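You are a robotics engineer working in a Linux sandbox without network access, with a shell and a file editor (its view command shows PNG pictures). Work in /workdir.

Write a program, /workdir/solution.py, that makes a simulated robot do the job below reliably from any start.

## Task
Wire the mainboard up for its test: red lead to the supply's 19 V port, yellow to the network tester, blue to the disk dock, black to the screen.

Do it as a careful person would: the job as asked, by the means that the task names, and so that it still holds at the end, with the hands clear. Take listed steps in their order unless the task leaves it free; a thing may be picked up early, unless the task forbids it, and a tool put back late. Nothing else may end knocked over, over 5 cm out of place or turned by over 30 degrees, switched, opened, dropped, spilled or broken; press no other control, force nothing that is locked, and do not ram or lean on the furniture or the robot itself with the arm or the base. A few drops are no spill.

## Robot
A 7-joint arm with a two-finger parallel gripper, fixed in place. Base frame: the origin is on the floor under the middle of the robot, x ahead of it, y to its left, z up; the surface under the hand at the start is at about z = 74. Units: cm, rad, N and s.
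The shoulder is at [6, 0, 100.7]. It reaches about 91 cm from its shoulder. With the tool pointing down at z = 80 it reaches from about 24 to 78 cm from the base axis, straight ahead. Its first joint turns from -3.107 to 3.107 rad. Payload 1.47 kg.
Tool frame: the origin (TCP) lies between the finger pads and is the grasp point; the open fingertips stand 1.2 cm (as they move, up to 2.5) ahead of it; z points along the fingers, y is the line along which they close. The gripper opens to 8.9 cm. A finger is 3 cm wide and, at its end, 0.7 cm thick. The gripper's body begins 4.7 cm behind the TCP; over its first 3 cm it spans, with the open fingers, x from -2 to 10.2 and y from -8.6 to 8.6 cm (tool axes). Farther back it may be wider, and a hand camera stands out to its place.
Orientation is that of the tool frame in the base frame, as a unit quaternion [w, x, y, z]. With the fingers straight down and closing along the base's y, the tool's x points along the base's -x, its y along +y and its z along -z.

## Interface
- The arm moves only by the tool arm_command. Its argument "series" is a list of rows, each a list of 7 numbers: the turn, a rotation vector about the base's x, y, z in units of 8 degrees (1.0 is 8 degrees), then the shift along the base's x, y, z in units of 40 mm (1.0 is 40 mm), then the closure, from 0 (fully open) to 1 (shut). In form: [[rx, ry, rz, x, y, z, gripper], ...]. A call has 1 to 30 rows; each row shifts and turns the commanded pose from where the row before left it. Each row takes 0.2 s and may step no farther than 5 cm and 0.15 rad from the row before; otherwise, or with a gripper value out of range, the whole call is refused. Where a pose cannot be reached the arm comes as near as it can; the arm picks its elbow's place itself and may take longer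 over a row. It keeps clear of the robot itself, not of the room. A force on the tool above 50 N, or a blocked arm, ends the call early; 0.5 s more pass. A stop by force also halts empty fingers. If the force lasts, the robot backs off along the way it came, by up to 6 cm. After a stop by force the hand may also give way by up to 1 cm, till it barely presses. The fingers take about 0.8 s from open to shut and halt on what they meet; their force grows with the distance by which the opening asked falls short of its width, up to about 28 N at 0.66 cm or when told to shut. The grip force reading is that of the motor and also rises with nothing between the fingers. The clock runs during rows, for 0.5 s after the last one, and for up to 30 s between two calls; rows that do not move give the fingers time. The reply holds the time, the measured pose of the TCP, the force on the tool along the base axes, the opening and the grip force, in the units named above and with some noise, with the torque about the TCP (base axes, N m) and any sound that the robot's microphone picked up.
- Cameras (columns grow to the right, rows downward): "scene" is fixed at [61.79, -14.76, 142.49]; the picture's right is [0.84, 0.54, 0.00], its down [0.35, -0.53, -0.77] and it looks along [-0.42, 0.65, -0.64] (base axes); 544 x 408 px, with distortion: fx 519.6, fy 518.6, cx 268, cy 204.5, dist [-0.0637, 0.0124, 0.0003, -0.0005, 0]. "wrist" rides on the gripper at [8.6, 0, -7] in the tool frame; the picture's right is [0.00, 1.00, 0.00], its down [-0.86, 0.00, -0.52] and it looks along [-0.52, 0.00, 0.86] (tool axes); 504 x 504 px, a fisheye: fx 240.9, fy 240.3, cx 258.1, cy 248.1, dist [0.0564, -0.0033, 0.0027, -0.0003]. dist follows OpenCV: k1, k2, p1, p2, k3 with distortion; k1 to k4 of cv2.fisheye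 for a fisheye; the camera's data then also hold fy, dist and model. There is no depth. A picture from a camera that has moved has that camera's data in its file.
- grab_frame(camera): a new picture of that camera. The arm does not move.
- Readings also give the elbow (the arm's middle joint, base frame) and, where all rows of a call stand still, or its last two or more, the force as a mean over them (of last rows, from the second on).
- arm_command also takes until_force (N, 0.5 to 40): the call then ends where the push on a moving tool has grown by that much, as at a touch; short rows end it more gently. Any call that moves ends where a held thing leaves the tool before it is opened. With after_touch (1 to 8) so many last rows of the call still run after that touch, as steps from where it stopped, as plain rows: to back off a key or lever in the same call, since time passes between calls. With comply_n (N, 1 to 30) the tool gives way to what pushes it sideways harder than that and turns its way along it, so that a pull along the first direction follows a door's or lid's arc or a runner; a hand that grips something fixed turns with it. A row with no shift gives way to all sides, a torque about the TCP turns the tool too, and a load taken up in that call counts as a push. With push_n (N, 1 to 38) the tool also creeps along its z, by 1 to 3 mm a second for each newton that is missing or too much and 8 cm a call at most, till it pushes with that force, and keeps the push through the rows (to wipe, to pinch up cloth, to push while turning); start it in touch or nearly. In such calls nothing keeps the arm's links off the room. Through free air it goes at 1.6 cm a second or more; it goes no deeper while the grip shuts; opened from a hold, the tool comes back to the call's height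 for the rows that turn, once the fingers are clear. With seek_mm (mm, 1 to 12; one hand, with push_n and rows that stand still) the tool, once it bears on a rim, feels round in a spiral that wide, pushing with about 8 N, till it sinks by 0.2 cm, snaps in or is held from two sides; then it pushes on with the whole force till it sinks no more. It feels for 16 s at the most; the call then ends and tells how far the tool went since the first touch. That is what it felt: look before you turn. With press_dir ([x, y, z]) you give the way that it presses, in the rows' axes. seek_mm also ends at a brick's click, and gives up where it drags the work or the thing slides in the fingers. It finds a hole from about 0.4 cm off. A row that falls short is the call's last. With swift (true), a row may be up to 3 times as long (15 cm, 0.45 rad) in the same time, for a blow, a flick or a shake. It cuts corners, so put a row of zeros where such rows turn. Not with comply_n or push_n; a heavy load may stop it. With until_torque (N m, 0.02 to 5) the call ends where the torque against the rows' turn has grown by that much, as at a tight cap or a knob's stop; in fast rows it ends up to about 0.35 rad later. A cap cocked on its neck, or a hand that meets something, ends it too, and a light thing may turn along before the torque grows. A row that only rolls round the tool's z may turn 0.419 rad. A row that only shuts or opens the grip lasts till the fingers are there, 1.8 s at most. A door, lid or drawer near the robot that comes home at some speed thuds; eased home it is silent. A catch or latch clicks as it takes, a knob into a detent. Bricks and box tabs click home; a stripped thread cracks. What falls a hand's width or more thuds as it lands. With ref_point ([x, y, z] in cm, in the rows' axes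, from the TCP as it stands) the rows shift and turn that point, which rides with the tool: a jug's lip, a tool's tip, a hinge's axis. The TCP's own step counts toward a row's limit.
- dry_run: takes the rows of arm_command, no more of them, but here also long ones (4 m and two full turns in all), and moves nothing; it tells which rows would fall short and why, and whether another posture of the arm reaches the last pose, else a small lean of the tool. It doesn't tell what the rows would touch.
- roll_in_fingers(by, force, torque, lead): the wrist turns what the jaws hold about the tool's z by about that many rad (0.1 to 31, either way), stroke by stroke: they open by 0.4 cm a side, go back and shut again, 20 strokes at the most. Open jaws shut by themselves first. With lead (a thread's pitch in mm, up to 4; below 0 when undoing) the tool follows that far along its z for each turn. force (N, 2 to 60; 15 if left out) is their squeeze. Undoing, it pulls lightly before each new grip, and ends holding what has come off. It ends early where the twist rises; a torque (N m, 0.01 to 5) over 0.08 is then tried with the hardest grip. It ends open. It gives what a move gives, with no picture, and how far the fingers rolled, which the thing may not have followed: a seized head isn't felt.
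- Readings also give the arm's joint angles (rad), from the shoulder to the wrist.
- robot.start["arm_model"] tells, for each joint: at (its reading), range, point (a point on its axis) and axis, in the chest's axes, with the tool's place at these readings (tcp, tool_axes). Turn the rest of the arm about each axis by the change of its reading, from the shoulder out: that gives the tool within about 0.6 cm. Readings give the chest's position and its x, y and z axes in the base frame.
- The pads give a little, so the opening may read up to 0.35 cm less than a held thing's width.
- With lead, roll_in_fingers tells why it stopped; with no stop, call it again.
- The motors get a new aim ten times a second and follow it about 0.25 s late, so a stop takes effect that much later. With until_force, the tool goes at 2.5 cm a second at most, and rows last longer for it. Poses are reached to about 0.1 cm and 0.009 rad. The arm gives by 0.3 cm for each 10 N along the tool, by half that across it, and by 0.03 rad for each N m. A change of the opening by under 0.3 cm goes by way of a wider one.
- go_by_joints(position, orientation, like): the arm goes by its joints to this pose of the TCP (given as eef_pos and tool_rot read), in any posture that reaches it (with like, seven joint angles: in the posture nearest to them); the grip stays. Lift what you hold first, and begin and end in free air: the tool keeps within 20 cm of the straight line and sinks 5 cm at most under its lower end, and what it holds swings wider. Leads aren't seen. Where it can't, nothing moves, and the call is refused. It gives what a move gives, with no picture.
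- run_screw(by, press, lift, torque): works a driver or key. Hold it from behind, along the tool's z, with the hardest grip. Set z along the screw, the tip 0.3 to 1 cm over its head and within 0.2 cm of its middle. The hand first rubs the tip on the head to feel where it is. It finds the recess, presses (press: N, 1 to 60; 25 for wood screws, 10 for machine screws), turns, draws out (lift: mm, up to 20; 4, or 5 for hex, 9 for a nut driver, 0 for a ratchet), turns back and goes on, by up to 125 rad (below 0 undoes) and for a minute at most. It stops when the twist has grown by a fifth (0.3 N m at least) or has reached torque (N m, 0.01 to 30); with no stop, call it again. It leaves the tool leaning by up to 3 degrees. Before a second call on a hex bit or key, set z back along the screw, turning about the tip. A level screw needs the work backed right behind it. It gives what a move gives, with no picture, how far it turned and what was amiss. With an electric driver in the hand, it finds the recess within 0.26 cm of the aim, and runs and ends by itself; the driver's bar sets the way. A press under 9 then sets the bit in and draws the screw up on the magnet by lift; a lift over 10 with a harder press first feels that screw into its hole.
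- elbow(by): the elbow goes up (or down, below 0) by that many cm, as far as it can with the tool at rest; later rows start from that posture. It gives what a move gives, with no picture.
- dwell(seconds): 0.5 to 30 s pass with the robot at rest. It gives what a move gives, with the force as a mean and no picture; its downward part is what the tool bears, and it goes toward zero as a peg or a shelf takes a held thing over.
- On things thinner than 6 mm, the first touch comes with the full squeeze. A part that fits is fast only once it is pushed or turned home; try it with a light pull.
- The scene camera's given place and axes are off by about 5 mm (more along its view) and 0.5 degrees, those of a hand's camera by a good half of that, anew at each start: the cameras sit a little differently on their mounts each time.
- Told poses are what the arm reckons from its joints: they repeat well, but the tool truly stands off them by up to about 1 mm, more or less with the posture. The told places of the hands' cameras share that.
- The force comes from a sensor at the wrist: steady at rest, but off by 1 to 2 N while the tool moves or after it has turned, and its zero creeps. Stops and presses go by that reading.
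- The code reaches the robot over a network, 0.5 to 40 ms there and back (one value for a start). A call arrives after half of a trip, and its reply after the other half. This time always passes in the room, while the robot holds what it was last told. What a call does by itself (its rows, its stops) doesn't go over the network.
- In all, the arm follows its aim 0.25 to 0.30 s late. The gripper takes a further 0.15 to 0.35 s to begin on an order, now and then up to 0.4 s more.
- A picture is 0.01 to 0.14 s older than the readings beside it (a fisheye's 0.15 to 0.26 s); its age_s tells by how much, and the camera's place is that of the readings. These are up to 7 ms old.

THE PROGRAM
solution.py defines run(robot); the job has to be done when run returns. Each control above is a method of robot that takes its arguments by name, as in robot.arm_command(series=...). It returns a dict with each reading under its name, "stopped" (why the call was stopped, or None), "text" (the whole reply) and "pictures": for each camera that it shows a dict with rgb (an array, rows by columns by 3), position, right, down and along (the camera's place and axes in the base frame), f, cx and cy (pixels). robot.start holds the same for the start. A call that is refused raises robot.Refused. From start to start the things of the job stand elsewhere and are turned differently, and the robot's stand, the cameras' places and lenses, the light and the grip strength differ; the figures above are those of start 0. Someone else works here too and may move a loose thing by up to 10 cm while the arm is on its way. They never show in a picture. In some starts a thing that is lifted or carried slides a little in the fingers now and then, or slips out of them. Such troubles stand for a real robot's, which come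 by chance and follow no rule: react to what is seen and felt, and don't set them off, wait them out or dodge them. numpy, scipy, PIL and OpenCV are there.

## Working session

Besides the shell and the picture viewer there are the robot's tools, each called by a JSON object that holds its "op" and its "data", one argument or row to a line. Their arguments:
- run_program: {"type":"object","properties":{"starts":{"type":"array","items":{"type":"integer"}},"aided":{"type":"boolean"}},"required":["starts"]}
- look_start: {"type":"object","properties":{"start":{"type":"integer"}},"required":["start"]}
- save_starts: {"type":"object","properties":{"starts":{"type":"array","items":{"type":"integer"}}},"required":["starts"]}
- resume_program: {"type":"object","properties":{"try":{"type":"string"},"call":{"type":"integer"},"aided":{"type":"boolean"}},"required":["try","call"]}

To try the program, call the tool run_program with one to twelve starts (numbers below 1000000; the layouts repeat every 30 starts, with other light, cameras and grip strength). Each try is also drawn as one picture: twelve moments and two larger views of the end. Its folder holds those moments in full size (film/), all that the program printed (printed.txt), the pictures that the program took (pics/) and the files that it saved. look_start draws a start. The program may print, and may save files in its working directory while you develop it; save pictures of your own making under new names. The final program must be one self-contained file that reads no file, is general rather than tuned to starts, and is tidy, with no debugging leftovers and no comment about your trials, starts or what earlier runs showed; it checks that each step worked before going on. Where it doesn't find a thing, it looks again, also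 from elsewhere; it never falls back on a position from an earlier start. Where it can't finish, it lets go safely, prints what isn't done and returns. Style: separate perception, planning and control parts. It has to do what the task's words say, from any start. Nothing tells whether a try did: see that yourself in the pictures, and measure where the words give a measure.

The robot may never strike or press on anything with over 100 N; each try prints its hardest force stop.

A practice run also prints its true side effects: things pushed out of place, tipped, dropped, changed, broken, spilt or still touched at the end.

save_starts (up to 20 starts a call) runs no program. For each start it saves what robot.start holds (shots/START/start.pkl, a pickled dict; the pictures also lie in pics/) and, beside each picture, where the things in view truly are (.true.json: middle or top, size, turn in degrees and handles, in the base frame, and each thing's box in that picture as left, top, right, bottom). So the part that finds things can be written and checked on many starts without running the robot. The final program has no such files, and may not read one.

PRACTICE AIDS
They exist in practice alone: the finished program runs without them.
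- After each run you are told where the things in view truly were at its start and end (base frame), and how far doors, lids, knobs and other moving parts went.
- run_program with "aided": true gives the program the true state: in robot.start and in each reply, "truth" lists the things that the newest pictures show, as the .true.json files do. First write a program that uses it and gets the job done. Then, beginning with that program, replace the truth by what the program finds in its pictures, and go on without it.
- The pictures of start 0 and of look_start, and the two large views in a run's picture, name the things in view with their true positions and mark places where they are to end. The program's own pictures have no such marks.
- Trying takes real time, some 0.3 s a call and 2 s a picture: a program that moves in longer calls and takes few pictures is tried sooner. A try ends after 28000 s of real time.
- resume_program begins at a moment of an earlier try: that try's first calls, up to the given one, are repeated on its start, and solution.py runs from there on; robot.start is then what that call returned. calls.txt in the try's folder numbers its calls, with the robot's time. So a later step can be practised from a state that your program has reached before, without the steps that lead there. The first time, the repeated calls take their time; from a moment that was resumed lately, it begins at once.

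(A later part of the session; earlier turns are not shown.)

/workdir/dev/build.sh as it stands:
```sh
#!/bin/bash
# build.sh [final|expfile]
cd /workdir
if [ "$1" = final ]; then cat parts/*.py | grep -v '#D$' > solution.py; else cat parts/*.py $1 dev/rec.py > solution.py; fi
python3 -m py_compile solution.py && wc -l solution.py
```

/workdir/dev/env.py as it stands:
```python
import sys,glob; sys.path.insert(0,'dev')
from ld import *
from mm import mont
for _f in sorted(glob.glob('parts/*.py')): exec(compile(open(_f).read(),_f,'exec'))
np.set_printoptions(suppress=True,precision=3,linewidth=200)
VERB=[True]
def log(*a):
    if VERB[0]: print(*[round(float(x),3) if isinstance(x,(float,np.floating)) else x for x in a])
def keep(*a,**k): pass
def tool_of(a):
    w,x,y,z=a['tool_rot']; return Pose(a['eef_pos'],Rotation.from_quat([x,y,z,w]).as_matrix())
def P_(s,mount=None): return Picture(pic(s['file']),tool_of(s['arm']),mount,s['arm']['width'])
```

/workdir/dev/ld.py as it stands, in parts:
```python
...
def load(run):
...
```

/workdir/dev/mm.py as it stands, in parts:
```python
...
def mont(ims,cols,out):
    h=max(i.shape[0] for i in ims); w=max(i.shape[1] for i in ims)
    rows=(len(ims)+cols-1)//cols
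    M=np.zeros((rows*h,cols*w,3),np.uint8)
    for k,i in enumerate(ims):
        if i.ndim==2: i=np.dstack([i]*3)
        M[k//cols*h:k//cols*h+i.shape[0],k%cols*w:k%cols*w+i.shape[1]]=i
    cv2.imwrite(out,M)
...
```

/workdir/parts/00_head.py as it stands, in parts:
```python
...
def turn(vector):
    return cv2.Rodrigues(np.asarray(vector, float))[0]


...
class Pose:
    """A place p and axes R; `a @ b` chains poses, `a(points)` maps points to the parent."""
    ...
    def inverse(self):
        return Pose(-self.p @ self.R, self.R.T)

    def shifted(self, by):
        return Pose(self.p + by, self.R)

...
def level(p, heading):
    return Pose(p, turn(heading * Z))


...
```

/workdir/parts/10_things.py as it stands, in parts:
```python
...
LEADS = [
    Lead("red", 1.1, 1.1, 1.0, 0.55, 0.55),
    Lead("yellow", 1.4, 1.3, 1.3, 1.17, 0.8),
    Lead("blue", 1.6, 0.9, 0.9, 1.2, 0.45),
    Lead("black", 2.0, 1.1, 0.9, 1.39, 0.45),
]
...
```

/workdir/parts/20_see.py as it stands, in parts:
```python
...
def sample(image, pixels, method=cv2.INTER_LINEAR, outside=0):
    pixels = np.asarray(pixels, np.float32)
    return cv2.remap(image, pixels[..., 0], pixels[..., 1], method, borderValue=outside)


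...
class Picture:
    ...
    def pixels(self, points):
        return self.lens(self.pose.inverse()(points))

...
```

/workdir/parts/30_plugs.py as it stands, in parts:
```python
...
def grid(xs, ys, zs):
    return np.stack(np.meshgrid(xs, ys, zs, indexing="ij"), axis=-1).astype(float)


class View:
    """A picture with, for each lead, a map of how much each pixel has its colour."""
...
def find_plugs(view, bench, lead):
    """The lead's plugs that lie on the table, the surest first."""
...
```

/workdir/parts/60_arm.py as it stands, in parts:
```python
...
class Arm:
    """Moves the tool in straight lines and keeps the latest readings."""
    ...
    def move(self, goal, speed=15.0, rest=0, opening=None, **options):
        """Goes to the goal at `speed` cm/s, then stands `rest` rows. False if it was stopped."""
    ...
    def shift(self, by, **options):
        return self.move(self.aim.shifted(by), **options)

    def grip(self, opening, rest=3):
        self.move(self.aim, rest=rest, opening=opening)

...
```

{"op": "run_program", "data": {
  "starts": [7],
  "aided": true
}}

```text
start 7: the program ran to its end; ended at 281 s after 221 calls; force stops 0; side effects: none; picture: runs/006_start7/film.png
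truly, at the start (base frame, cm): red lead middle [22.2, 46.3, 74.3]; red plug middle [29.1, 55.3, 74.5], turned -54.0 degrees; red plug middle [32.7, 50.3, 74.5], turned -54.0 degrees; yellow lead middle [30.5, 37.4, 74.3]; yellow plug middle [37.8, 46.4, 74.6], turned -55.0 degrees; yellow plug middle [41.3, 41.3, 74.6], turned -55.0 degrees; blue lead middle [45.4, 33.6, 74.2]; blue plug middle [50.0, 43.9, 74.4], turned -40.0 degrees; blue plug middle [54.8, 40.0, 74.4], turned -40.0 degrees; black lead middle [45.5, 22.5, 74.3]; black plug middle [55.2, 28.4, 74.5], turned -75.0 degrees; black plug middle [56.8, 22.4, 74.5], turned -75.0 degrees
truly, at the end (base frame, cm): red lead middle [33.4, 48.4, 75.2]; red plug middle [35.6, 61.0, 76.4], turned -44.0 degrees; red plug middle [45.8, 50.7, 76.5], turned -45.0 degrees; yellow lead middle [37.4, 46.6, 77.0]; yellow plug middle [42.8, 57.5, 81.5], turned -45.0 degrees; yellow plug middle [48.9, 47.9, 76.7], turned -45.0 degrees; blue lead middle [48.0, 33.4, 75.4]; blue plug middle [51.7, 44.8, 76.6], turned -45.0 degrees; blue plug middle [59.6, 36.9, 76.4], turned -45.0 degrees; black lead middle [54.0, 30.0, 77.2]; black plug middle [54.7, 41.8, 76.7], turned -44.0 degrees; black plug middle [65.9, 34.2, 81.3], turned -45.0 degrees; red tape gun middle [18.6, 66.5, 76.9], turned 55.0 degrees
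truly, parts that move: brown carton right wall turns from 90 (shut) to 0 (open) degrees: 2 at the start, 2 to 2 on the way, 2 at the end; brown carton right bottom flap turns from 90 (shut) to 0 (open) degrees: -0 at the start, -0 to -0 on the way, -0 at the end; brown carton right top flap turns from 90 (shut) to 0 (open) degrees: -0 at the start, -0 to -0 on the way, -0 at the end
```

```bash
cd /workdir && grep -E "held|pre|push|seek|calib|until_force': 5" runs/006_start7/log.txt | cut -c1-460
```

```text
[11] calib 39 [51.421 47.218 74.052  0.782 -0.526 -0.024  0.396 -0.003 -0.002  0.002] 0.172 68 0.094
[22] held supply left 74.084 [-1.904  0.002  2.043]
[28] pre supply left [-0.456 -0.025 -0.033] [-0.203  0.084  0.14 ] [0.147 0.347 0.3  ]
[29]    . arm t 33.9 d [ 1.7  -0.01  0.  ] p [67.31 17.87 78.54] F [ 1.3  0.8 -1.2] M [ 0.   -0.01  0.02] w 1.08 q3,7 0.093 -2.759 {'until_force': 5} stopped in row 8: the force on the tool changed by as much as was asked; the commanded pose now lies on the row's line, as far along as the tool got
[29] push supply left [0.384 0.037 0.045] [-0.141 -0.065  0.14 ] [ 1.341  0.783 -1.2  ]
[32]    . arm t 42.4 d [0. 0. 0.] p [67.95 17.85 78.61] F [-7.6  0.9  0.4] M [-0.01  0.05 -0.02] w 1.08 q3,7 0.113 -2.779 {'push_n': 15, 'seek_mm': 4} the tool went since the first touch: [0.41, 0.35, 0.05] | heard: snap | stopped in row 10: it sank and bears again, or is held from two sides; the commanded pose is now the measured one
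[32] seek supply left [0.959 0.067 0.031] [0.302 1.612 0.652] [-7.64   0.834  0.44 ]
[48] held board DC IN 74.114 [-1.899 -0.007  2.018]
[54] pre board DC IN [-0.47   0.041 -0.08 ] [-0.109  0.035  0.034] [ 0.289  0.22  -0.4  ]
[55]    . arm t 66.7 d [ 1.7  -0.01  0.  ] p [67.09  3.37 78.69] F [ 0.3 -0.8  0.5] M [ 0.06 -0.09 -0.01] w 1.08 q3,7 0.297 -2.868 {'until_force': 5} stopped in row 6: the force on the tool changed by as much as was asked; the commanded pose now lies on the row's line, as far along as the tool got
[55] push board DC IN [0.22  0.021 0.025] [-0.153 -0.071  0.034] [ 0.286 -0.847  0.5  ]
[58]    . arm t 76.2 d [0. 0. 0.] p [67.95  3.34 78.78] F [-7.4 -0.8  1.9] M [ 0.03 -0.1  -0.03] w 1.08 q3,7 0.311 -2.894 {'push_n': 15, 'seek_mm': 4} the tool went since the first touch: [0.44, 0.38, 0.08] | heard: snap | stopped in row 10: it sank and bears again, or is held from two sides; the commanded pose is now the measured one
[58] seek board DC IN [1.003 0.032 0.005] [0.509 2.137 0.292] [-7.351 -0.876  1.89 ]
[74] held tester LAN 74.491 [-1.901  0.002  1.958]
[80] pre tester LAN [-0.485 -0.037 -0.097] [ 0.047  0.115 -0.01 ] [-0.621 -0.243 -0.3  ]
[81]    . arm t 99.6 d [ 2.   -0.01  0.  ] p [69.2  10.26 83.3 ] F [-0.4 -0.6  0.1] M [0.08 0.02 0.  ] w 1.44 q3,7 0.028 -2.906 {'until_force': 5} stopped in row 7: the force on the tool changed by as much as was asked; the commanded pose now lies on the row's line, as far along as the tool got
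[81] push tester LAN [ 0.093  0.029 -0.132] [ 0.028  0.37  -0.01 ] [-0.351 -0.638  0.1  ]
[84]    . arm t 106.3 d [0. 0. 0.] p [70.56 10.3  83.95] F [-7.2 -0.4  0.6] M [-0.04  0.05  0.01] w 1.44 q3,7 0.038 -2.909 {'push_n': 15, 'seek_mm': 4} the tool went since the first touch: [0.93, 0.98, 0.56] | heard: snap | stopped in row 10: it sank and bears again, or is held from two sides; the commanded pose is now the measured one
[84] seek tester LAN [1.377 0.059 0.406] [-0.121  2.415 -0.224] [-7.211 -0.438  0.56 ]
[100] held board LAN 74.091 [-1.9    0.007  1.929]
[106] pre board LAN [-0.429 -0.047 -0.011] [ 0.283 -0.186  0.14 ] [-0.156  0.113 -0.08 ]
[107]    . arm t 132.2 d [ 2.   -0.01  0.  ] p [67.26 -0.83 78.6 ] F [ 1.3 -0.1 -0.7] M [0.06 0.02 0.  ] w 1.44 q3,7 0.206 -2.985 {'until_force': 5} stopped in row 10: the force on the tool changed by as much as was asked; the commanded pose now lies on the row's line, as far along as the tool got
[107] push board LAN [0.709 0.049 0.029] [ 0.283 -0.186  0.14 ] [ 1.344 -0.066 -0.7  ]
[110]    . arm t 137.3 d [0. 0. 0.] p [67.92 -0.85 78.75] F [-7.9  0.3  1.6] M [-0.03 -0.1  -0.02] w 1.44 q3,7 0.209 -2.993 {'push_n': 15, 'seek_mm': 4} the tool went since the first touch: [0.38, 0.38, 0.11] | heard: snap | stopped in row 10: it sank and bears again, or is held from two sides; the commanded pose is now the measured one
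[110] seek board LAN [1.285 0.039 0.038] [0.096 2.371 0.288] [-7.942  0.231  1.64 ]
[126] held board USB 74.118 [-1.896  0.     2.145]
[132] pre board USB [-0.429  0.051 -0.041] [-0.057  0.147 -0.116] [-0.226  0.056 -0.1  ]
[133]    . arm t 166.5 d [ 1.6  -0.01  0.  ] p [66.94 -5.   78.85] F [-0.2 -0.1  0.2] M [ 0.   -0.03  0.  ] w 1.6 q3,7 -0.466 2.904 {'until_force': 5} stopped in row 5: the force on the tool changed by as much as was asked; the commanded pose now lies on the row's line, as far along as the tool got
[133] push board USB [-0.005  0.053  0.049] [-0.057  0.147 -0.116] [-0.212 -0.072  0.2  ]
[136]    . arm t 172.4 d [0. 0. 0.] p [67.97 -5.05 78.95] F [-7.3  0.4  2.4] M [-0.01 -0.01  0.  ] w 1.6 q3,7 -0.452 2.916 {'push_n': 15, 'seek_mm': 4} the tool went since the first touch: [0.5, 0.46, 0.11] | heard: snap | stopped in row 10: it sank and bears again, or is held from two sides; the commanded pose is now the measured one
[136] seek board USB [0.911 0.04  0.014] [0.61  2.972 0.033] [-7.334  0.389  2.4  ]
[152] held dock USB 74.098 [-1.896  0.     2.155]
[158] pre dock USB [-0.418 -0.035 -0.007] [0.154 0.06  0.14 ] [-0.001  0.226  0.12 ]
[159]    . arm t 196.1 d [ 1.6  -0.01  0.  ] p [ 67.   -16.26  78.63] F [-0.2  0.1 -0.1] M [-0.01 -0.01 -0.01] w 1.6 q3,7 -0.051 2.929 {'until_force': 5} stopped in row 6: the force on the tool changed by as much as was asked; the commanded pose now lies on the row's line, as far along as the tool got
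[159] push dock USB [0.098 0.016 0.023] [0.154 0.06  0.14 ] [-0.212  0.07  -0.1  ]
[162]    . arm t 200.6 d [0. 0. 0.] p [ 68.02 -16.26  78.7 ] F [-7.8  0.6  1.7] M [ 0.06 -0.02  0.01] w 1.6 q3,7 -0.052 2.934 {'push_n': 15, 'seek_mm': 4} the tool went since the first touch: [0.47, 0.52, 0.07] | heard: snap | stopped in row 10: it sank and bears again, or is held from two sides; the commanded pose is now the measured one
[162] seek dock USB [ 1.045  0.014 -0.005] [ 0.623  2.099 -0.222] [-7.802  0.571  1.73 ]
[178] held board VIDEO 74.069 [-1.901  0.006  2.03 ]
[184] pre board VIDEO [-0.443 -0.021 -0.014] [ 0.121  0.013 -0.116] [-0.17  0.07  0.18]
[185]    . arm t 231.3 d [ 1.6  -0.01  0.  ] p [67.37 -9.23 78.69] F [ 2.3 -0.1 -0.9] M [0.01 0.03 0.  ] w 2.0 q3,7 0.525 -2.953 {'until_force': 5} stopped in row 9: the force on the tool changed by as much as was asked; the commanded pose now lies on the row's line, as far along as the tool got
[185] push board VIDEO [ 0.435  0.03  -0.002] [ 0.059  0.163 -0.116] [ 2.263 -0.133 -0.9  ]
[188]    . arm t 239.2 d [0. 0. 0.] p [68.02 -9.28 78.81] F [-7.2  0.   0.2] M [0.08 0.03 0.01] w 2.0 q3,7 0.531 -2.99 {'push_n': 15, 'seek_mm': 4} the tool went since the first touch: [0.4, 0.33, 0.08] | heard: snap | stopped in row 10: it sank and bears again, or is held from two sides; the commanded pose is now the measured one
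[188] seek board VIDEO [0.996 0.041 0.001] [1.319 2.621 0.284] [-7.234 -0.02   0.16 ]
[204] held screen VIDEO 74.039 [-1.9   -0.002  2.011]
[210] pre screen VIDEO [-0.416  0.023 -0.022] [ 0.106 -0.044 -0.115] [-0.459 -0.235 -0.19 ]
[211]    . arm t 265.4 d [ 1.6  -0.01  0.  ] p [ 69.72 -22.53  83.28] F [ 2.5 -0.5 -0.3] M [0.08 0.01 0.  ] w 2.0 q3,7 0.946 -3.067 {'until_force': 5} stopped in row 7: the force on the tool changed by as much as was asked; the commanded pose now lies on the row's line, as far along as the tool got
[211] push screen VIDEO [0.342 0.043 0.011] [ 0.044  0.106 -0.009] [ 2.477 -0.486 -0.3  ]
[214]    . arm t 274.4 d [0. 0. 0.] p [ 70.42 -22.58  83.36] F [-7.6  0.1  0.3] M [0.07 0.03 0.  ] w 2.0 q3,7 1.246 -3.067 {'push_n': 15, 'seek_mm': 4} the tool went since the first touch: [0.42, 0.37, 0.07] | heard: snap | stopped in row 10: it sank and bears again, or is held from two sides; the commanded pose is now the measured one
[214] seek screen VIDEO [ 0.959  0.058 -0.019] [1.366 2.413 0.29 ] [-7.581  0.098  0.34 ]
```

View /workdir/runs/006_start7/film.png

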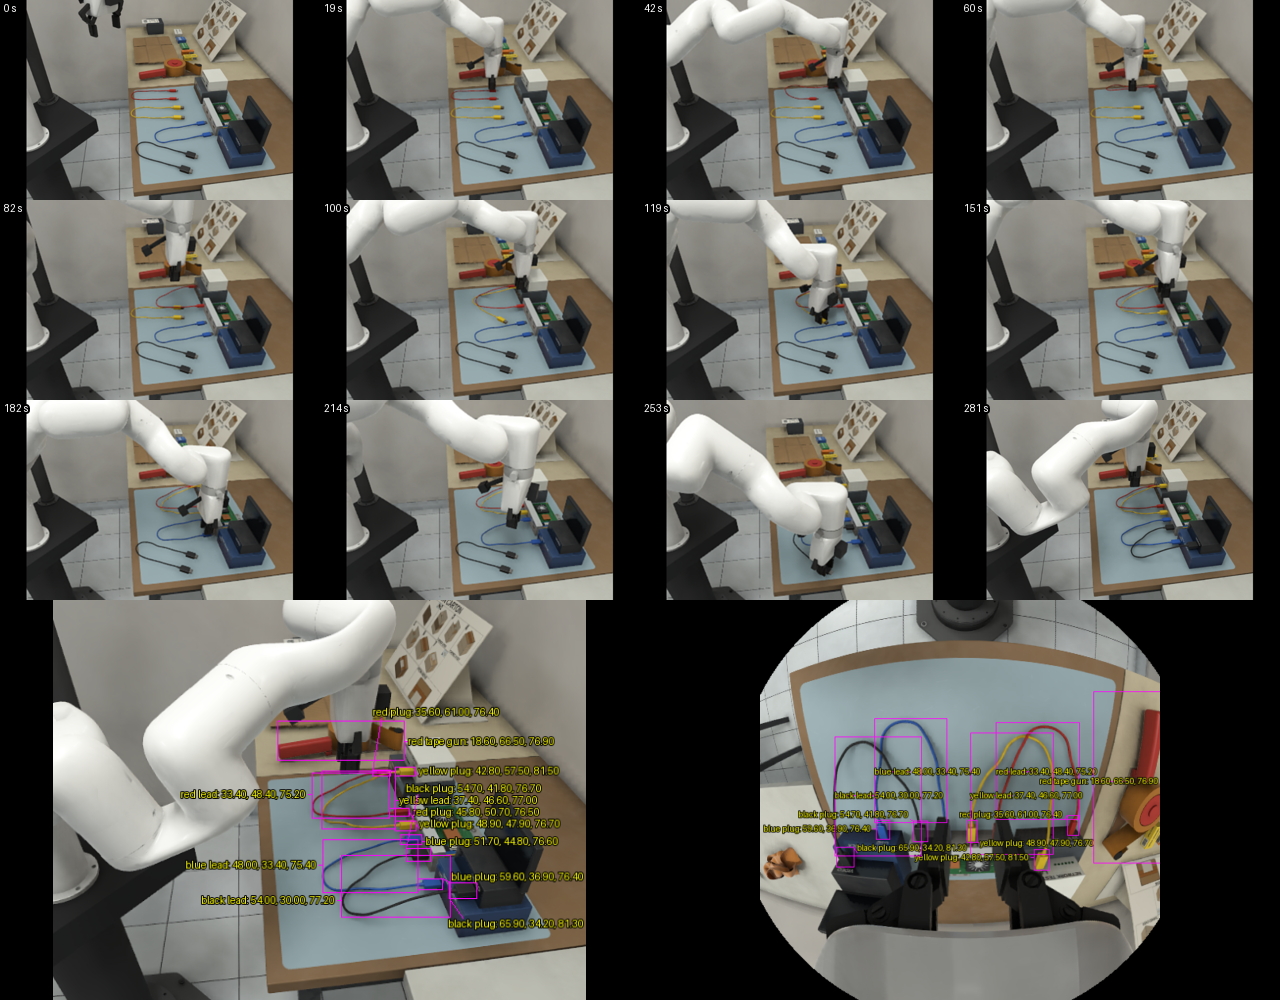

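```bash
cd /workdir && cat dev/ld.py dev/mm.py && python3 - <<'E'
exec(open('dev/env.py').read())
st,rec,notes,sh=load('runs/006_start7')
print(list(sh)); print(rec[31][2].keys(), rec[31][2].get('heard'), rec[31][2]['stopped'])
B,m=[Pose(*notes[0][2][k]) for k in 'Bm']
ids=[i for i in sh if abs(B.inverse()(sh[i]['arm']['eef_pos'])[2]-22)<.5][1:]
ims=[]
for i in ids:
    P=P_(sh[i],m)
    ims.append(sample(P.rgb,P.pixels(B(grid(np.arange(4,-30,-.1),np.arange(26,-26,-.1),.3)[:,:,0])),cv2.INTER_CUBIC).clip(0,255).astype('u1')[:,:,::-1].copy())
mont(ims,3,'v/a.png')
E
ls -la --time-style=full-iso runs/006_start7 | head
```

```text
import pickle,glob,json,cv2,numpy as np,os
def load(run):
    st,rec,notes=pickle.load(open(run+'/rec.pkl','rb'))
    fs=sorted((f for f in glob.glob(run+'/pics/*.png') if '/000_' not in f),key=lambda f:int(os.path.basename(f).split('_')[0]))
    shots={};last=st;k=0
    for i,(n,kw,o) in enumerate(rec):
        if 'eef_pos' in o: last=o
        if n=='grab_frame':
            shots[i+1]=dict(file=fs[k],arm=last,truth=o.get('truth'),camera=kw['camera']); k+=1
    return st,rec,notes,shots
def pic(f):
    d=json.load(open(f[:-3]+'json')); d['rgb']=cv2.imread(f)[:,:,::-1].copy(); return d
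import sys,glob,cv2,numpy as np
def mont(ims,cols,out):
    h=max(i.shape[0] for i in ims); w=max(i.shape[1] for i in ims)
    rows=(len(ims)+cols-1)//cols
    M=np.zeros((rows*h,cols*w,3),np.uint8)
    for k,i in enumerate(ims):
        if i.ndim==2: i=np.dstack([i]*3)
        M[k//cols*h:k//cols*h+i.shape[0],k%cols*w:k%cols*w+i.shape[1]]=i
    cv2.imwrite(out,M)
if __name__=='__main__':
    fs=sorted(glob.glob(sys.argv[1]+'/pics/*.png')); idx=eval(sys.argv[2]); cols=int(sys.argv[3]); sc=float(sys.argv[4]) if len(sys.argv)>4 else 1
    ims=[]
    for i in idx:
        im=cv2.imread(fs[i]); im=cv2.resize(im,None,fx=sc,fy=sc,interpolation=cv2.INTER_CUBIC); cv2.putText(im,str(i),(5,20),0,.7,(0,0,255),2); ims.append(im)
    mont(ims,cols,'v/a.png')
[3, 5, 7, 9, 11, 13, 16, 22, 26, 28, 31, 33, 35, 37, 39, 42, 48, 52, 54, 57, 59, 61, 63, 65, 68, 74, 78, 80, 83, 85, 87, 89, 91, 94, 100, 104, 106, 109, 111, 113, 115, 117, 120, 126, 130, 132, 135, 137, 139, 141, 143, 146, 152, 156, 158, 161, 163, 165, 167, 169, 172, 178, 182, 184, 187, 189, 191, 193, 195, 198, 204, 208, 210, 213, 215, 217, 219, 221]
dict_keys(['stopped', 'text', 'clock', 'eef_pos', 'tool_rot', 'ft_force', 'mean force', 'moment', 'width', 'grasp_force', 'joint angles', 'elbow', "joints allow a turn about the tool's z of", 'the tool went since the first touch', 'chest position', 'chest axes', 'heard', 'stopped in row 10', 'truth']) snap stopped in row 10: it sank and bears again, or is held from two sides; the commanded pose is now the measured one
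total 2004
drwxr-xr-x  4 agent agent    4096 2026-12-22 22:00:35.583079463 +0000 .
drwxr-xr-x 16 agent agent    4096 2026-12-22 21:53:37.587066539 +0000 ..
-rw-r--r--  1 agent agent    5037 1970-01-01 00:00:00.000000000 +0000 calls.txt
drwxr-xr-x  2 agent agent    4096 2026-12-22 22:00:35.507079461 +0000 film
-rw-r--r--  1 agent agent 1257760 1970-01-01 00:00:00.000000000 +0000 film.png
-rw-r--r--  1 agent agent   26121 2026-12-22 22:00:19.375078962 +0000 log.txt
drwxr-xr-x  2 agent agent    4096 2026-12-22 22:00:19.362019548 +0000 pics
-rw-r--r--  1 agent agent       0 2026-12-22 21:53:38.049124400 +0000 printed.txt
-rw-r--r--  1 agent agent  697687 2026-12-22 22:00:19.383078962 +0000 rec.pkl
```

View /workdir/v/a.png

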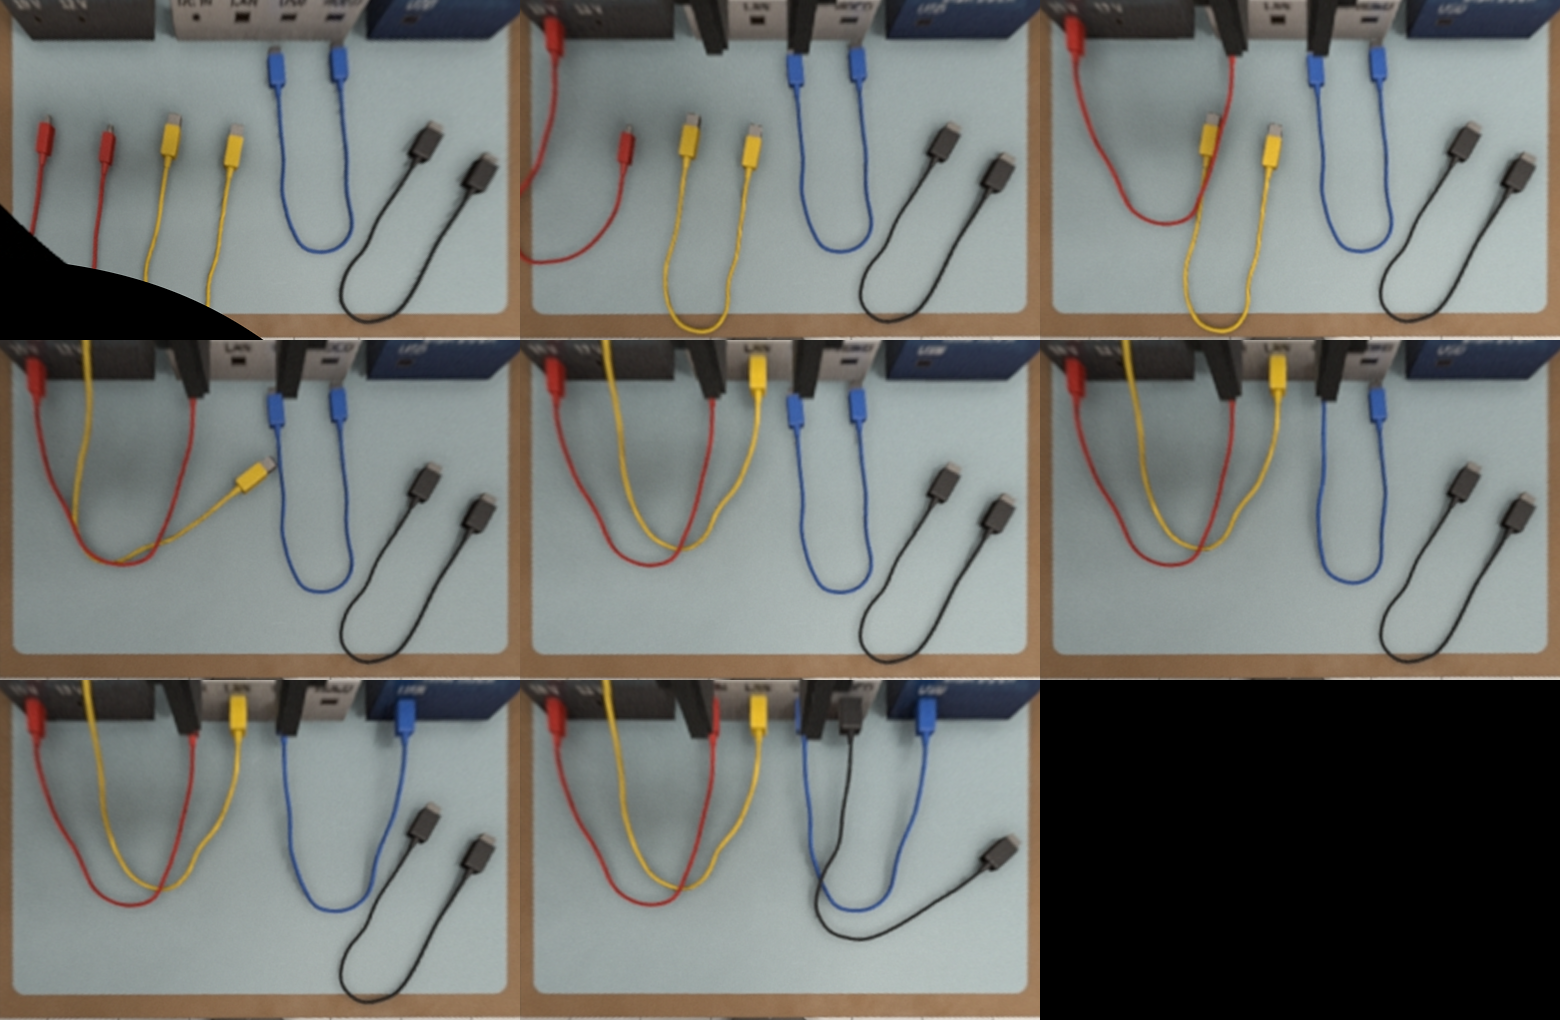

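```bash
cd /workdir && sed -n 28,35p runs/006_start7/calls.txt; grep -n "" runs/006_start7/calls.txt | sed -n 134,139p; cat > dev/exp3.py <<'E'
def run(robot):
    a=Arm(robot); a.opening=0
    d=turn(.782*Z)[:,0]
    a.grip(0,3)
    for k in range(7):
        a.shift(-.13*d,speed=1,rest=3)
    a.move(a.aim.shifted(1.5*d),speed=.8,until_force=8); a.grip(0,3)
    for k in range(5):
        a.shift(.13*d,speed=1,rest=3)
E
dev/build.sh dev/exp3.py
```

```text
28 31.8 s grab_frame
29 33.9 s arm_command
30 34.8 s arm_command
31 34.9 s grab_frame
32 42.4 s arm_command
33 42.5 s grab_frame
34 44.2 s arm_command
35 44.3 s grab_frame
134:134 167.5 s arm_command
135:135 167.6 s grab_frame
136:136 172.4 s arm_command
137:137 172.5 s grab_frame
138:138 174.3 s arm_command
139:139 174.3 s grab_frame
635 solution.py
```

{"op": "resume_program", "data": {
  "try": "006_start7",
  "call": 136,
  "aided": true
}}

```text
start 7: the program ran to its end; ended at 193 s after 15 calls; force stops 0; side effects: wr blue lead a is still touched; picture: runs/007_start7/film.png
truly, at the start (base frame, cm): red lead middle [22.2, 46.3, 74.3]; red plug middle [29.1, 55.3, 74.5], turned -54.0 degrees; red plug middle [32.7, 50.3, 74.5], turned -54.0 degrees; yellow lead middle [30.5, 37.4, 74.3]; yellow plug middle [37.8, 46.4, 74.6], turned -55.0 degrees; yellow plug middle [41.3, 41.3, 74.6], turned -55.0 degrees; blue lead middle [45.4, 33.6, 74.2]; blue plug middle [50.0, 43.9, 74.4], turned -40.0 degrees; blue plug middle [54.8, 40.0, 74.4], turned -40.0 degrees; black lead middle [45.5, 22.5, 74.3]; black plug middle [55.2, 28.4, 74.5], turned -75.0 degrees; black plug middle [56.8, 22.4, 74.5], turned -75.0 degrees
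truly, at the end (base frame, cm): red lead middle [33.4, 48.4, 75.2]; red plug middle [35.6, 61.0, 76.4], turned -44.0 degrees; red plug middle [45.8, 50.7, 76.5], turned -45.0 degrees; yellow lead middle [37.4, 46.6, 77.0]; yellow plug middle [42.8, 57.5, 81.5], turned -45.0 degrees; yellow plug middle [48.9, 47.9, 76.7], turned -45.0 degrees; blue lead middle [45.6, 34.6, 74.9]; blue plug middle [51.6, 44.6, 76.7], turned -45.0 degrees; blue plug middle [54.8, 40.0, 74.4], turned -40.0 degrees; black lead middle [45.5, 22.5, 74.3]; black plug middle [55.2, 28.4, 74.5], turned -75.0 degrees; black plug middle [56.8, 22.4, 74.5], turned -75.0 degrees; red tape gun middle [18.6, 66.5, 76.9], turned 55.0 degrees
truly, parts that move: brown carton right top flap turns from 90 (shut) to 0 (open) degrees: -0 at the start, -0 to -0 on the way, -0 at the end; brown carton right wall turns from 90 (shut) to 0 (open) degrees: 2 at the start, 2 to 2 on the way, 2 at the end
```

```bash
cd /workdir && cut -c1-200 runs/007_start7/log.txt; python3 - <<'E'
exec(open('dev/env.py').read())
st,rec,notes,sh=load('runs/006_start7')
print([t for t in sh[26]['truth'] if 'red p' in t['name']][0])
B,m=[Pose(*notes[0][2][k]) for k in 'Bm']
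ims=[]
for ids in ((22,26,28,33),(100,104,106,111),(152,156,158,163),(204,208,210,215)):
    for i in ids:
        im=cv2.imread(sh[i]['file'])[245:365,218:298]; im=(255*(im/255.)**.75).astype('u1'); ims.append(cv2.resize(im,None,fx=2.4,fy=2.4,interpolation=cv2.INTER_CUBIC))
mont(ims,8,'v/a.png')
E
```

```text
[1]    . arm t 173.6 d [0. 0. 0.] p [67.96 -5.04 78.98] F [-0.7 -0.1  0.1] M [0.01 0.05 0.01] w 1.6 q3,7 -0.452 2.916  
[2]    . arm t 175.0 d [-0.13  0.    0.  ] p [67.96 -5.04 78.97] F [ 3.  -0.1 -1.6] M [-0.01 -0.    0.01] w 1.6 q3,7 -0.452 2.915  
[3]    . arm t 176.4 d [-0.13  0.    0.  ] p [67.95 -5.04 78.96] F [ 5.9 -0.2 -2.7] M [-0.02 -0.09  0.  ] w 1.6 q3,7 -0.454 2.915  
[4]    . arm t 177.8 d [-0.13  0.    0.  ] p [67.92 -5.03 78.96] F [ 8.3 -0.2 -3.4] M [-0.06 -0.08 -0.01] w 1.6 q3,7 -0.454 2.915  
[5]    . arm t 179.2 d [-0.13  0.    0.  ] p [67.83 -5.03 78.96] F [ 8.4  0.4 -3.3] M [-0.01 -0.1   0.01] w 1.6 q3,7 -0.454 2.911  
[6]    . arm t 180.5 d [-0.13  0.    0.  ] p [67.64 -5.05 78.95] F [ 8.4  0.3 -3.1] M [-0.04 -0.08  0.01] w 1.6 q3,7 -0.454 2.911  
[7]    . arm t 181.9 d [-0.13  0.    0.  ] p [67.39 -5.02 78.99] F [ 5.  -0.3 -1.6] M [-0.04 -0.04 -0.01] w 1.6 q3,7 -0.456 2.913  
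[8]    . arm t 183.3 d [-0.13  0.    0.  ] p [67.15 -5.01 78.99] F [ 0.6 -0.  -0.1] M [-0.04  0.04  0.  ] w 1.6 q3,7 -0.456 2.911  heard: pop
[9]    . arm t 184.9 d [ 1.5  -0.01  0.  ] p [67.49 -5.02 78.99] F [ 1.4  0.1 -0.4] M [-0.04 -0.05  0.  ] w 1.6 q3,7 -0.454 2.913 {'until_force': 8} stopped in row 5: the force on the tool changed by 
[10]    . arm t 186.1 d [0. 0. 0.] p [67.49 -5.02 78.99] F [ 1.8 -0.1 -0.6] M [ 0.   -0.08  0.  ] w 1.6 q3,7 -0.454 2.913  
[11]    . arm t 187.4 d [ 0.13 -0.    0.  ] p [67.49 -5.02 78.99] F [-3.4  0.5  3. ] M [-0.05 -0.05  0.01] w 1.6 q3,7 -0.452 2.913  
[12]    . arm t 188.8 d [ 0.13 -0.    0.  ] p [67.49 -5.03 79.  ] F [-5.9  0.9  4.1] M [-0.03 -0.    0.02] w 1.6 q3,7 -0.452 2.913  
[13]    . arm t 190.2 d [ 0.13 -0.    0.  ] p [67.51 -5.03 78.99] F [-8.4  1.   4.9] M [-0.01  0.02  0.02] w 1.6 q3,7 -0.452 2.913  
[14]    . arm t 191.6 d [ 0.13 -0.    0.  ] p [67.54 -5.03 79.  ] F [-10.2   0.1   5.6] M [-0.01 -0.01  0.  ] w 1.6 q3,7 -0.452 2.915  
[15]    . arm t 193.0 d [ 0.13 -0.    0.  ] p [67.78 -5.06 78.97] F [-8.4  0.1  4.8] M [-0.04  0.01  0.  ] w 1.6 q3,7 -0.45 2.916  
[15] cpu 0.453
{'name': 'red plug', 'centre': [33.8, 59.2, 76.4], 'size': [1.1, 1.1, 5.0], 'yaw': -45.0, 'tilt': 90, 'foot_top_z': [75.8, 76.9]}
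```

View /workdir/v/a.png

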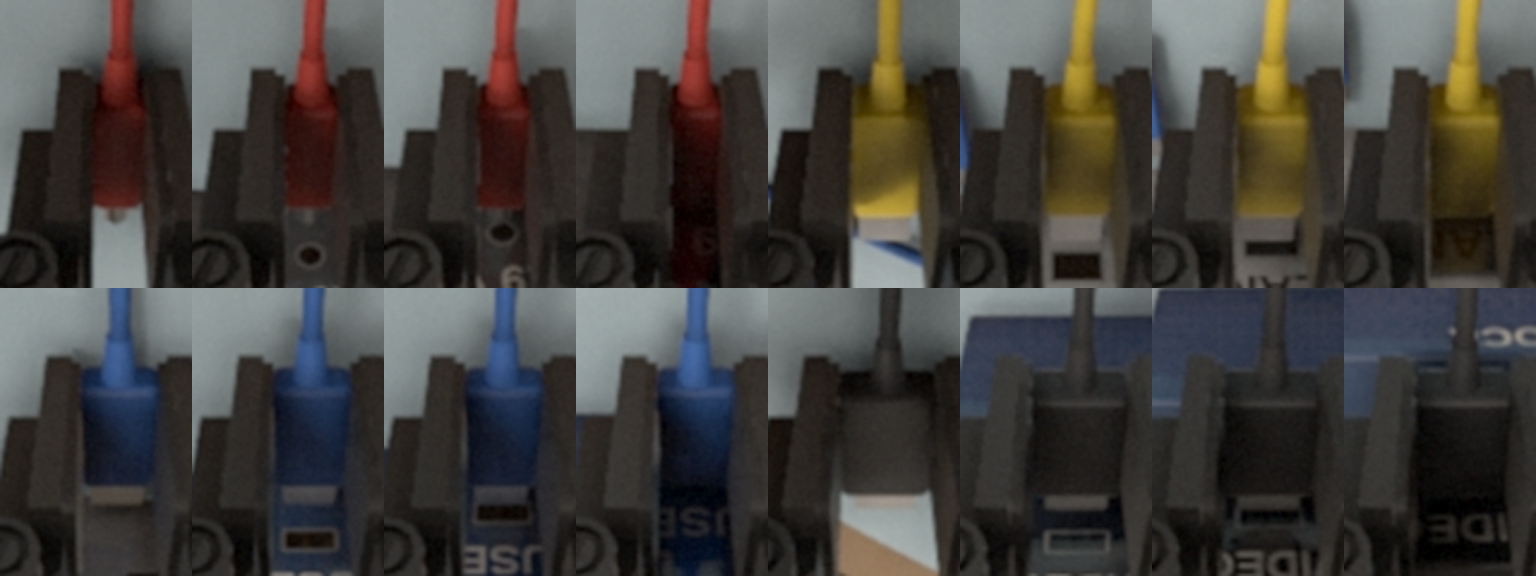

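```bash
cd /workdir && cat > dev/t3.py <<'E'
exec(open('dev/env.py').read())
CAL=pickle.load(open('dev/cal.pkl','rb'))
ims=[]
def show(v):
    m=v.maps; return (255*np.clip(np.dstack([m['blue']+m['black'],m['yellow']+m['black'],m['red']+m['yellow']+m['black']]),0,1)*(.3+.7*v.picture.clear[...,None])).astype('u1')
for s in (0,7,14):
    st,rec,_,sh=load(f'runs/005_start{s}'); b,m=[Pose(*x) for x in CAL[s]]
    for i in (3,110):
        v=View(P_(sh[i],m),b)
        if i==3: print(s); find_plugs(v,b,LEADS[3])
        c=np.mean([t['centre'] for t in sh[3]['truth'] if t['name']=='black plug'],0); u=v.picture.pixels(c).astype(int); r=50 if i==3 else 100
        for im in (v.picture.rgb[:,:,::-1].astype('u1'),show(v)):
            ims.append(cv2.resize(cv2.getRectSubPix(np.ascontiguousarray(im),(2*r,2*r),(float(u[0]),float(u[1]))),(330,330),interpolation=cv2.INTER_CUBIC))
mont(ims,4,'v/a.png')
E
python3 dev/t3.py
```

```text
0
cand black [-30.75   3.85   0.55] 90 0.93 0.265
cand black [-16.2  -13.25   0.55] 11 0.925 0.622
cand black [-33.    -1.25   0.55] -112 0.817 0.149
cand black [-15.3  -29.6    0.55] 90 0.768 0.37
7
cand black [-13.65 -21.2    0.55] -23 1.091 0.727
cand black [-10.8  -16.1    0.55] -34 1.045 0.723
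cand black [-33.     8.2    0.55] 22 0.874 0.147
cand black [-31.2    1.9    0.55] -90 0.833 0.381
14
cand black [ -4.5  -16.25   0.55] 0 1.278 0.865
cand black [-31.05   4.75   0.55] 90 0.913 0.195
cand black [-15.6  -28.1    0.55] 90 0.769 0.361
cand black [-32.85   5.05   0.55] 90 0.736 0.137
```

View /workdir/v/a.png

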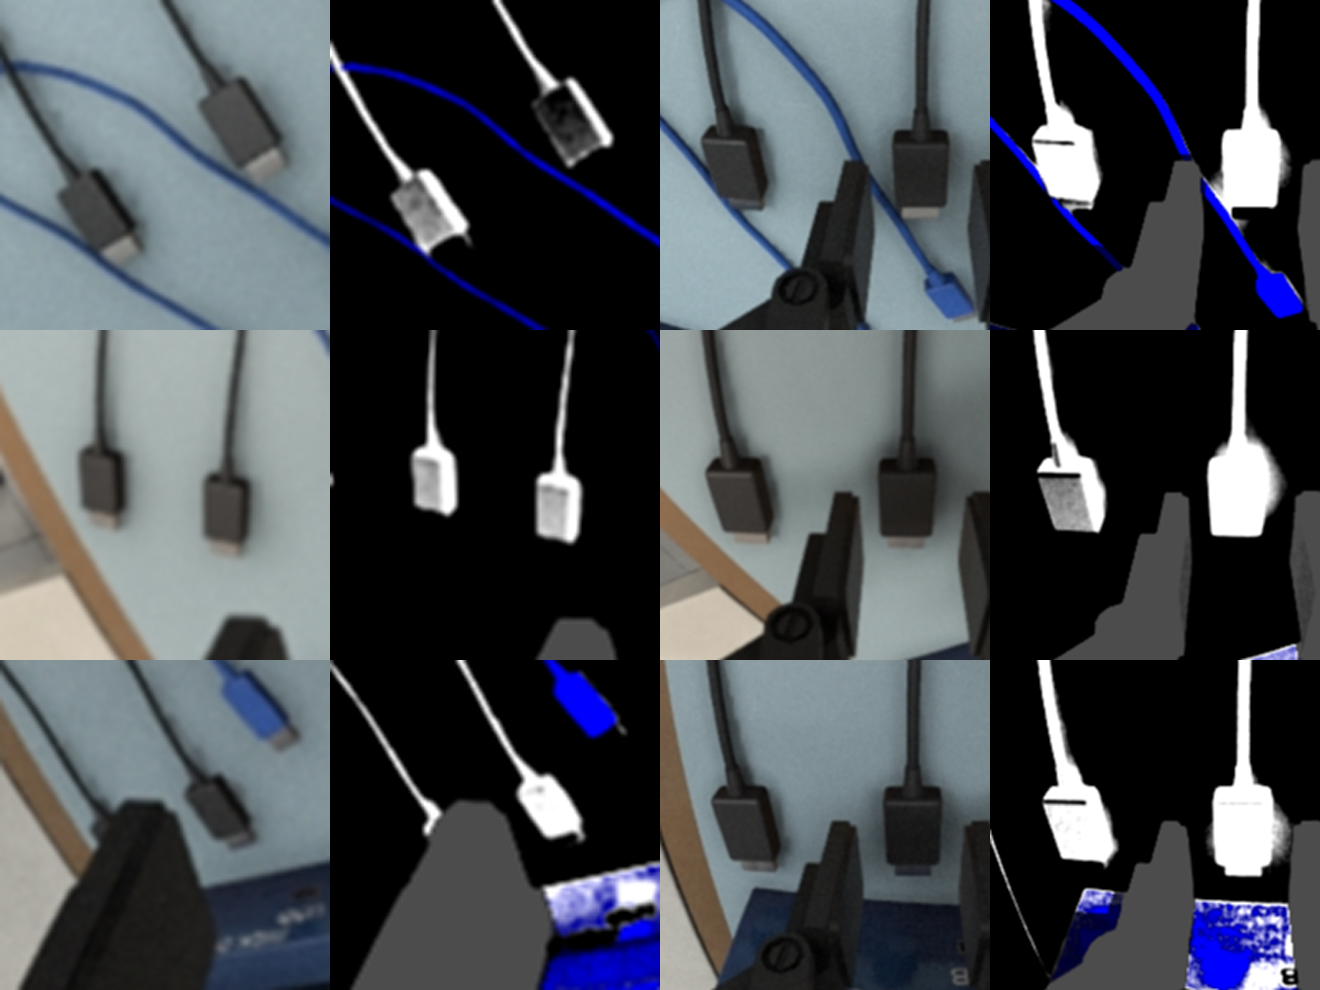

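```bash
cd /workdir && cat > dev/t4.py <<'E'
exec(open('dev/env.py').read())
CAL=pickle.load(open('dev/cal.pkl','rb'))
for s in (0,7,14):
    st,rec,_,sh=load(f'runs/005_start{s}'); b,m=[Pose(*x) for x in CAL[s]]
    for i in (3,110):
        v=View(P_(sh[i],m),b); rel=cv2.GaussianBlur(v.relative,(0,0),.6)+.03
        loc=cv2.blur(cv2.morphologyEx(rel[...,2],cv2.MORPH_CLOSE,np.ones((49,49))),(15,15))
        for x in sh[3]['truth']:
            if x['name']!='black plug': continue
            P=level(x['centre'],np.radians(x['yaw']+90))@Pose((4-x['size'][2]/2)*X); o=[]
            for n,pts in (('top',grid([-2.3,-1.5,-.7],[-.5,0,.5],.55)),('tip',grid([.6],[-.3,0,.3],.22)),('L',grid([-2,-1],[1.45],.3)),('R',grid([-2,-1],[-1.45],.3)),('cab',grid([-3.9,-3.6],[0],0))):
                px=v.picture.pixels(P(pts[:,:,0])); r,g,bb=sample(rel,px).mean((0,1)); l=sample(loc,px).mean()
                o.append(f'{n} b{bb:.2f} /{bb/l:.2f} h{(r-bb)/(r+bb):+.2f}')
            print(s,i,' | '.join(o))
    v=View(P_(sh[3],m),b);r,g,bb=sample(v.relative+.03,v.picture.pixels(b(grid([-20,-15,-10],[-26.2],0)[:,:,0]))).mean((0,1)); print('table',r,g,bb,(r-bb)/(r+bb))
E
python3 dev/t4.py
```

```text
0 3 top b0.52 /0.46 h+0.07 | tip b0.81 /0.74 h+0.08 | L b0.84 /0.75 h-0.01 | R b0.90 /0.81 h-0.00 | cab b0.36 /0.32 h+0.04
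0 3 top b0.46 /0.41 h+0.06 | tip b0.84 /0.75 h+0.07 | L b0.70 /0.63 h+0.00 | R b0.76 /0.67 h-0.09 | cab b0.34 /0.30 h+0.02
0 110 top b0.25 /0.32 h+0.07 | tip b0.76 /0.94 h+0.09 | L b0.65 /0.80 h-0.01 | R b0.62 /0.74 h-0.03 | cab b0.27 /0.28 h+0.06
0 110 top b0.36 /0.33 h+0.06 | tip b0.57 /0.51 h-0.05 | L b0.56 /0.51 h-0.01 | R b0.71 /0.62 h-0.19 | cab b0.29 /0.26 h+0.07
table 1.0023955 0.7397256 0.55542403 0.2869212
7 3 top b0.41 /0.36 h+0.07 | tip b0.89 /0.79 h+0.05 | L b0.86 /0.76 h-0.01 | R b1.02 /0.90 h-0.00 | cab b0.41 /0.36 h+0.02
7 3 top b0.42 /0.36 h+0.07 | tip b0.87 /0.76 h+0.06 | L b0.78 /0.68 h-0.00 | R b1.00 /0.87 h+0.00 | cab b0.36 /0.31 h+0.02
7 110 top b0.25 /0.31 h+0.11 | tip b0.74 /0.75 h+0.08 | L b0.64 /0.81 h+0.01 | R b0.77 /0.85 h+0.01 | cab b0.21 /0.27 h+0.08
7 110 top b0.43 /0.37 h+0.09 | tip b0.93 /0.79 h+0.11 | L b0.80 /0.68 h+0.01 | R b1.15 /0.95 h+0.02 | cab b0.21 /0.18 h+0.10
table 1.0177559 0.7522127 0.56386566 0.28697777
14 3 top b0.39 /0.36 h+0.05 | tip b0.65 /0.62 h-0.00 | L b0.33 /0.30 h+0.01 | R b1.04 /0.96 h-0.01 | cab b0.47 /0.42 h+0.01
14 3 top b0.22 /0.21 h+0.07 | tip b0.20 /0.21 h+0.10 | L b0.19 /0.17 h+0.07 | R b0.54 /0.51 h+0.08 | cab b0.48 /0.44 h+0.01
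14 110 top b0.21 /0.28 h+0.06 | tip b0.34 /0.46 h-0.05 | L b0.53 /0.72 h-0.01 | R b0.69 /0.85 h-0.01 | cab b0.31 /0.29 h+0.06
14 110 top b0.37 /0.33 h+0.07 | tip b0.68 /0.63 h+0.05 | L b0.51 /0.49 h-0.01 | R b1.12 /0.95 h-0.00 | cab b0.30 /0.26 h+0.08
table 0.97617704 0.71077704 0.53335387 0.2933515
```

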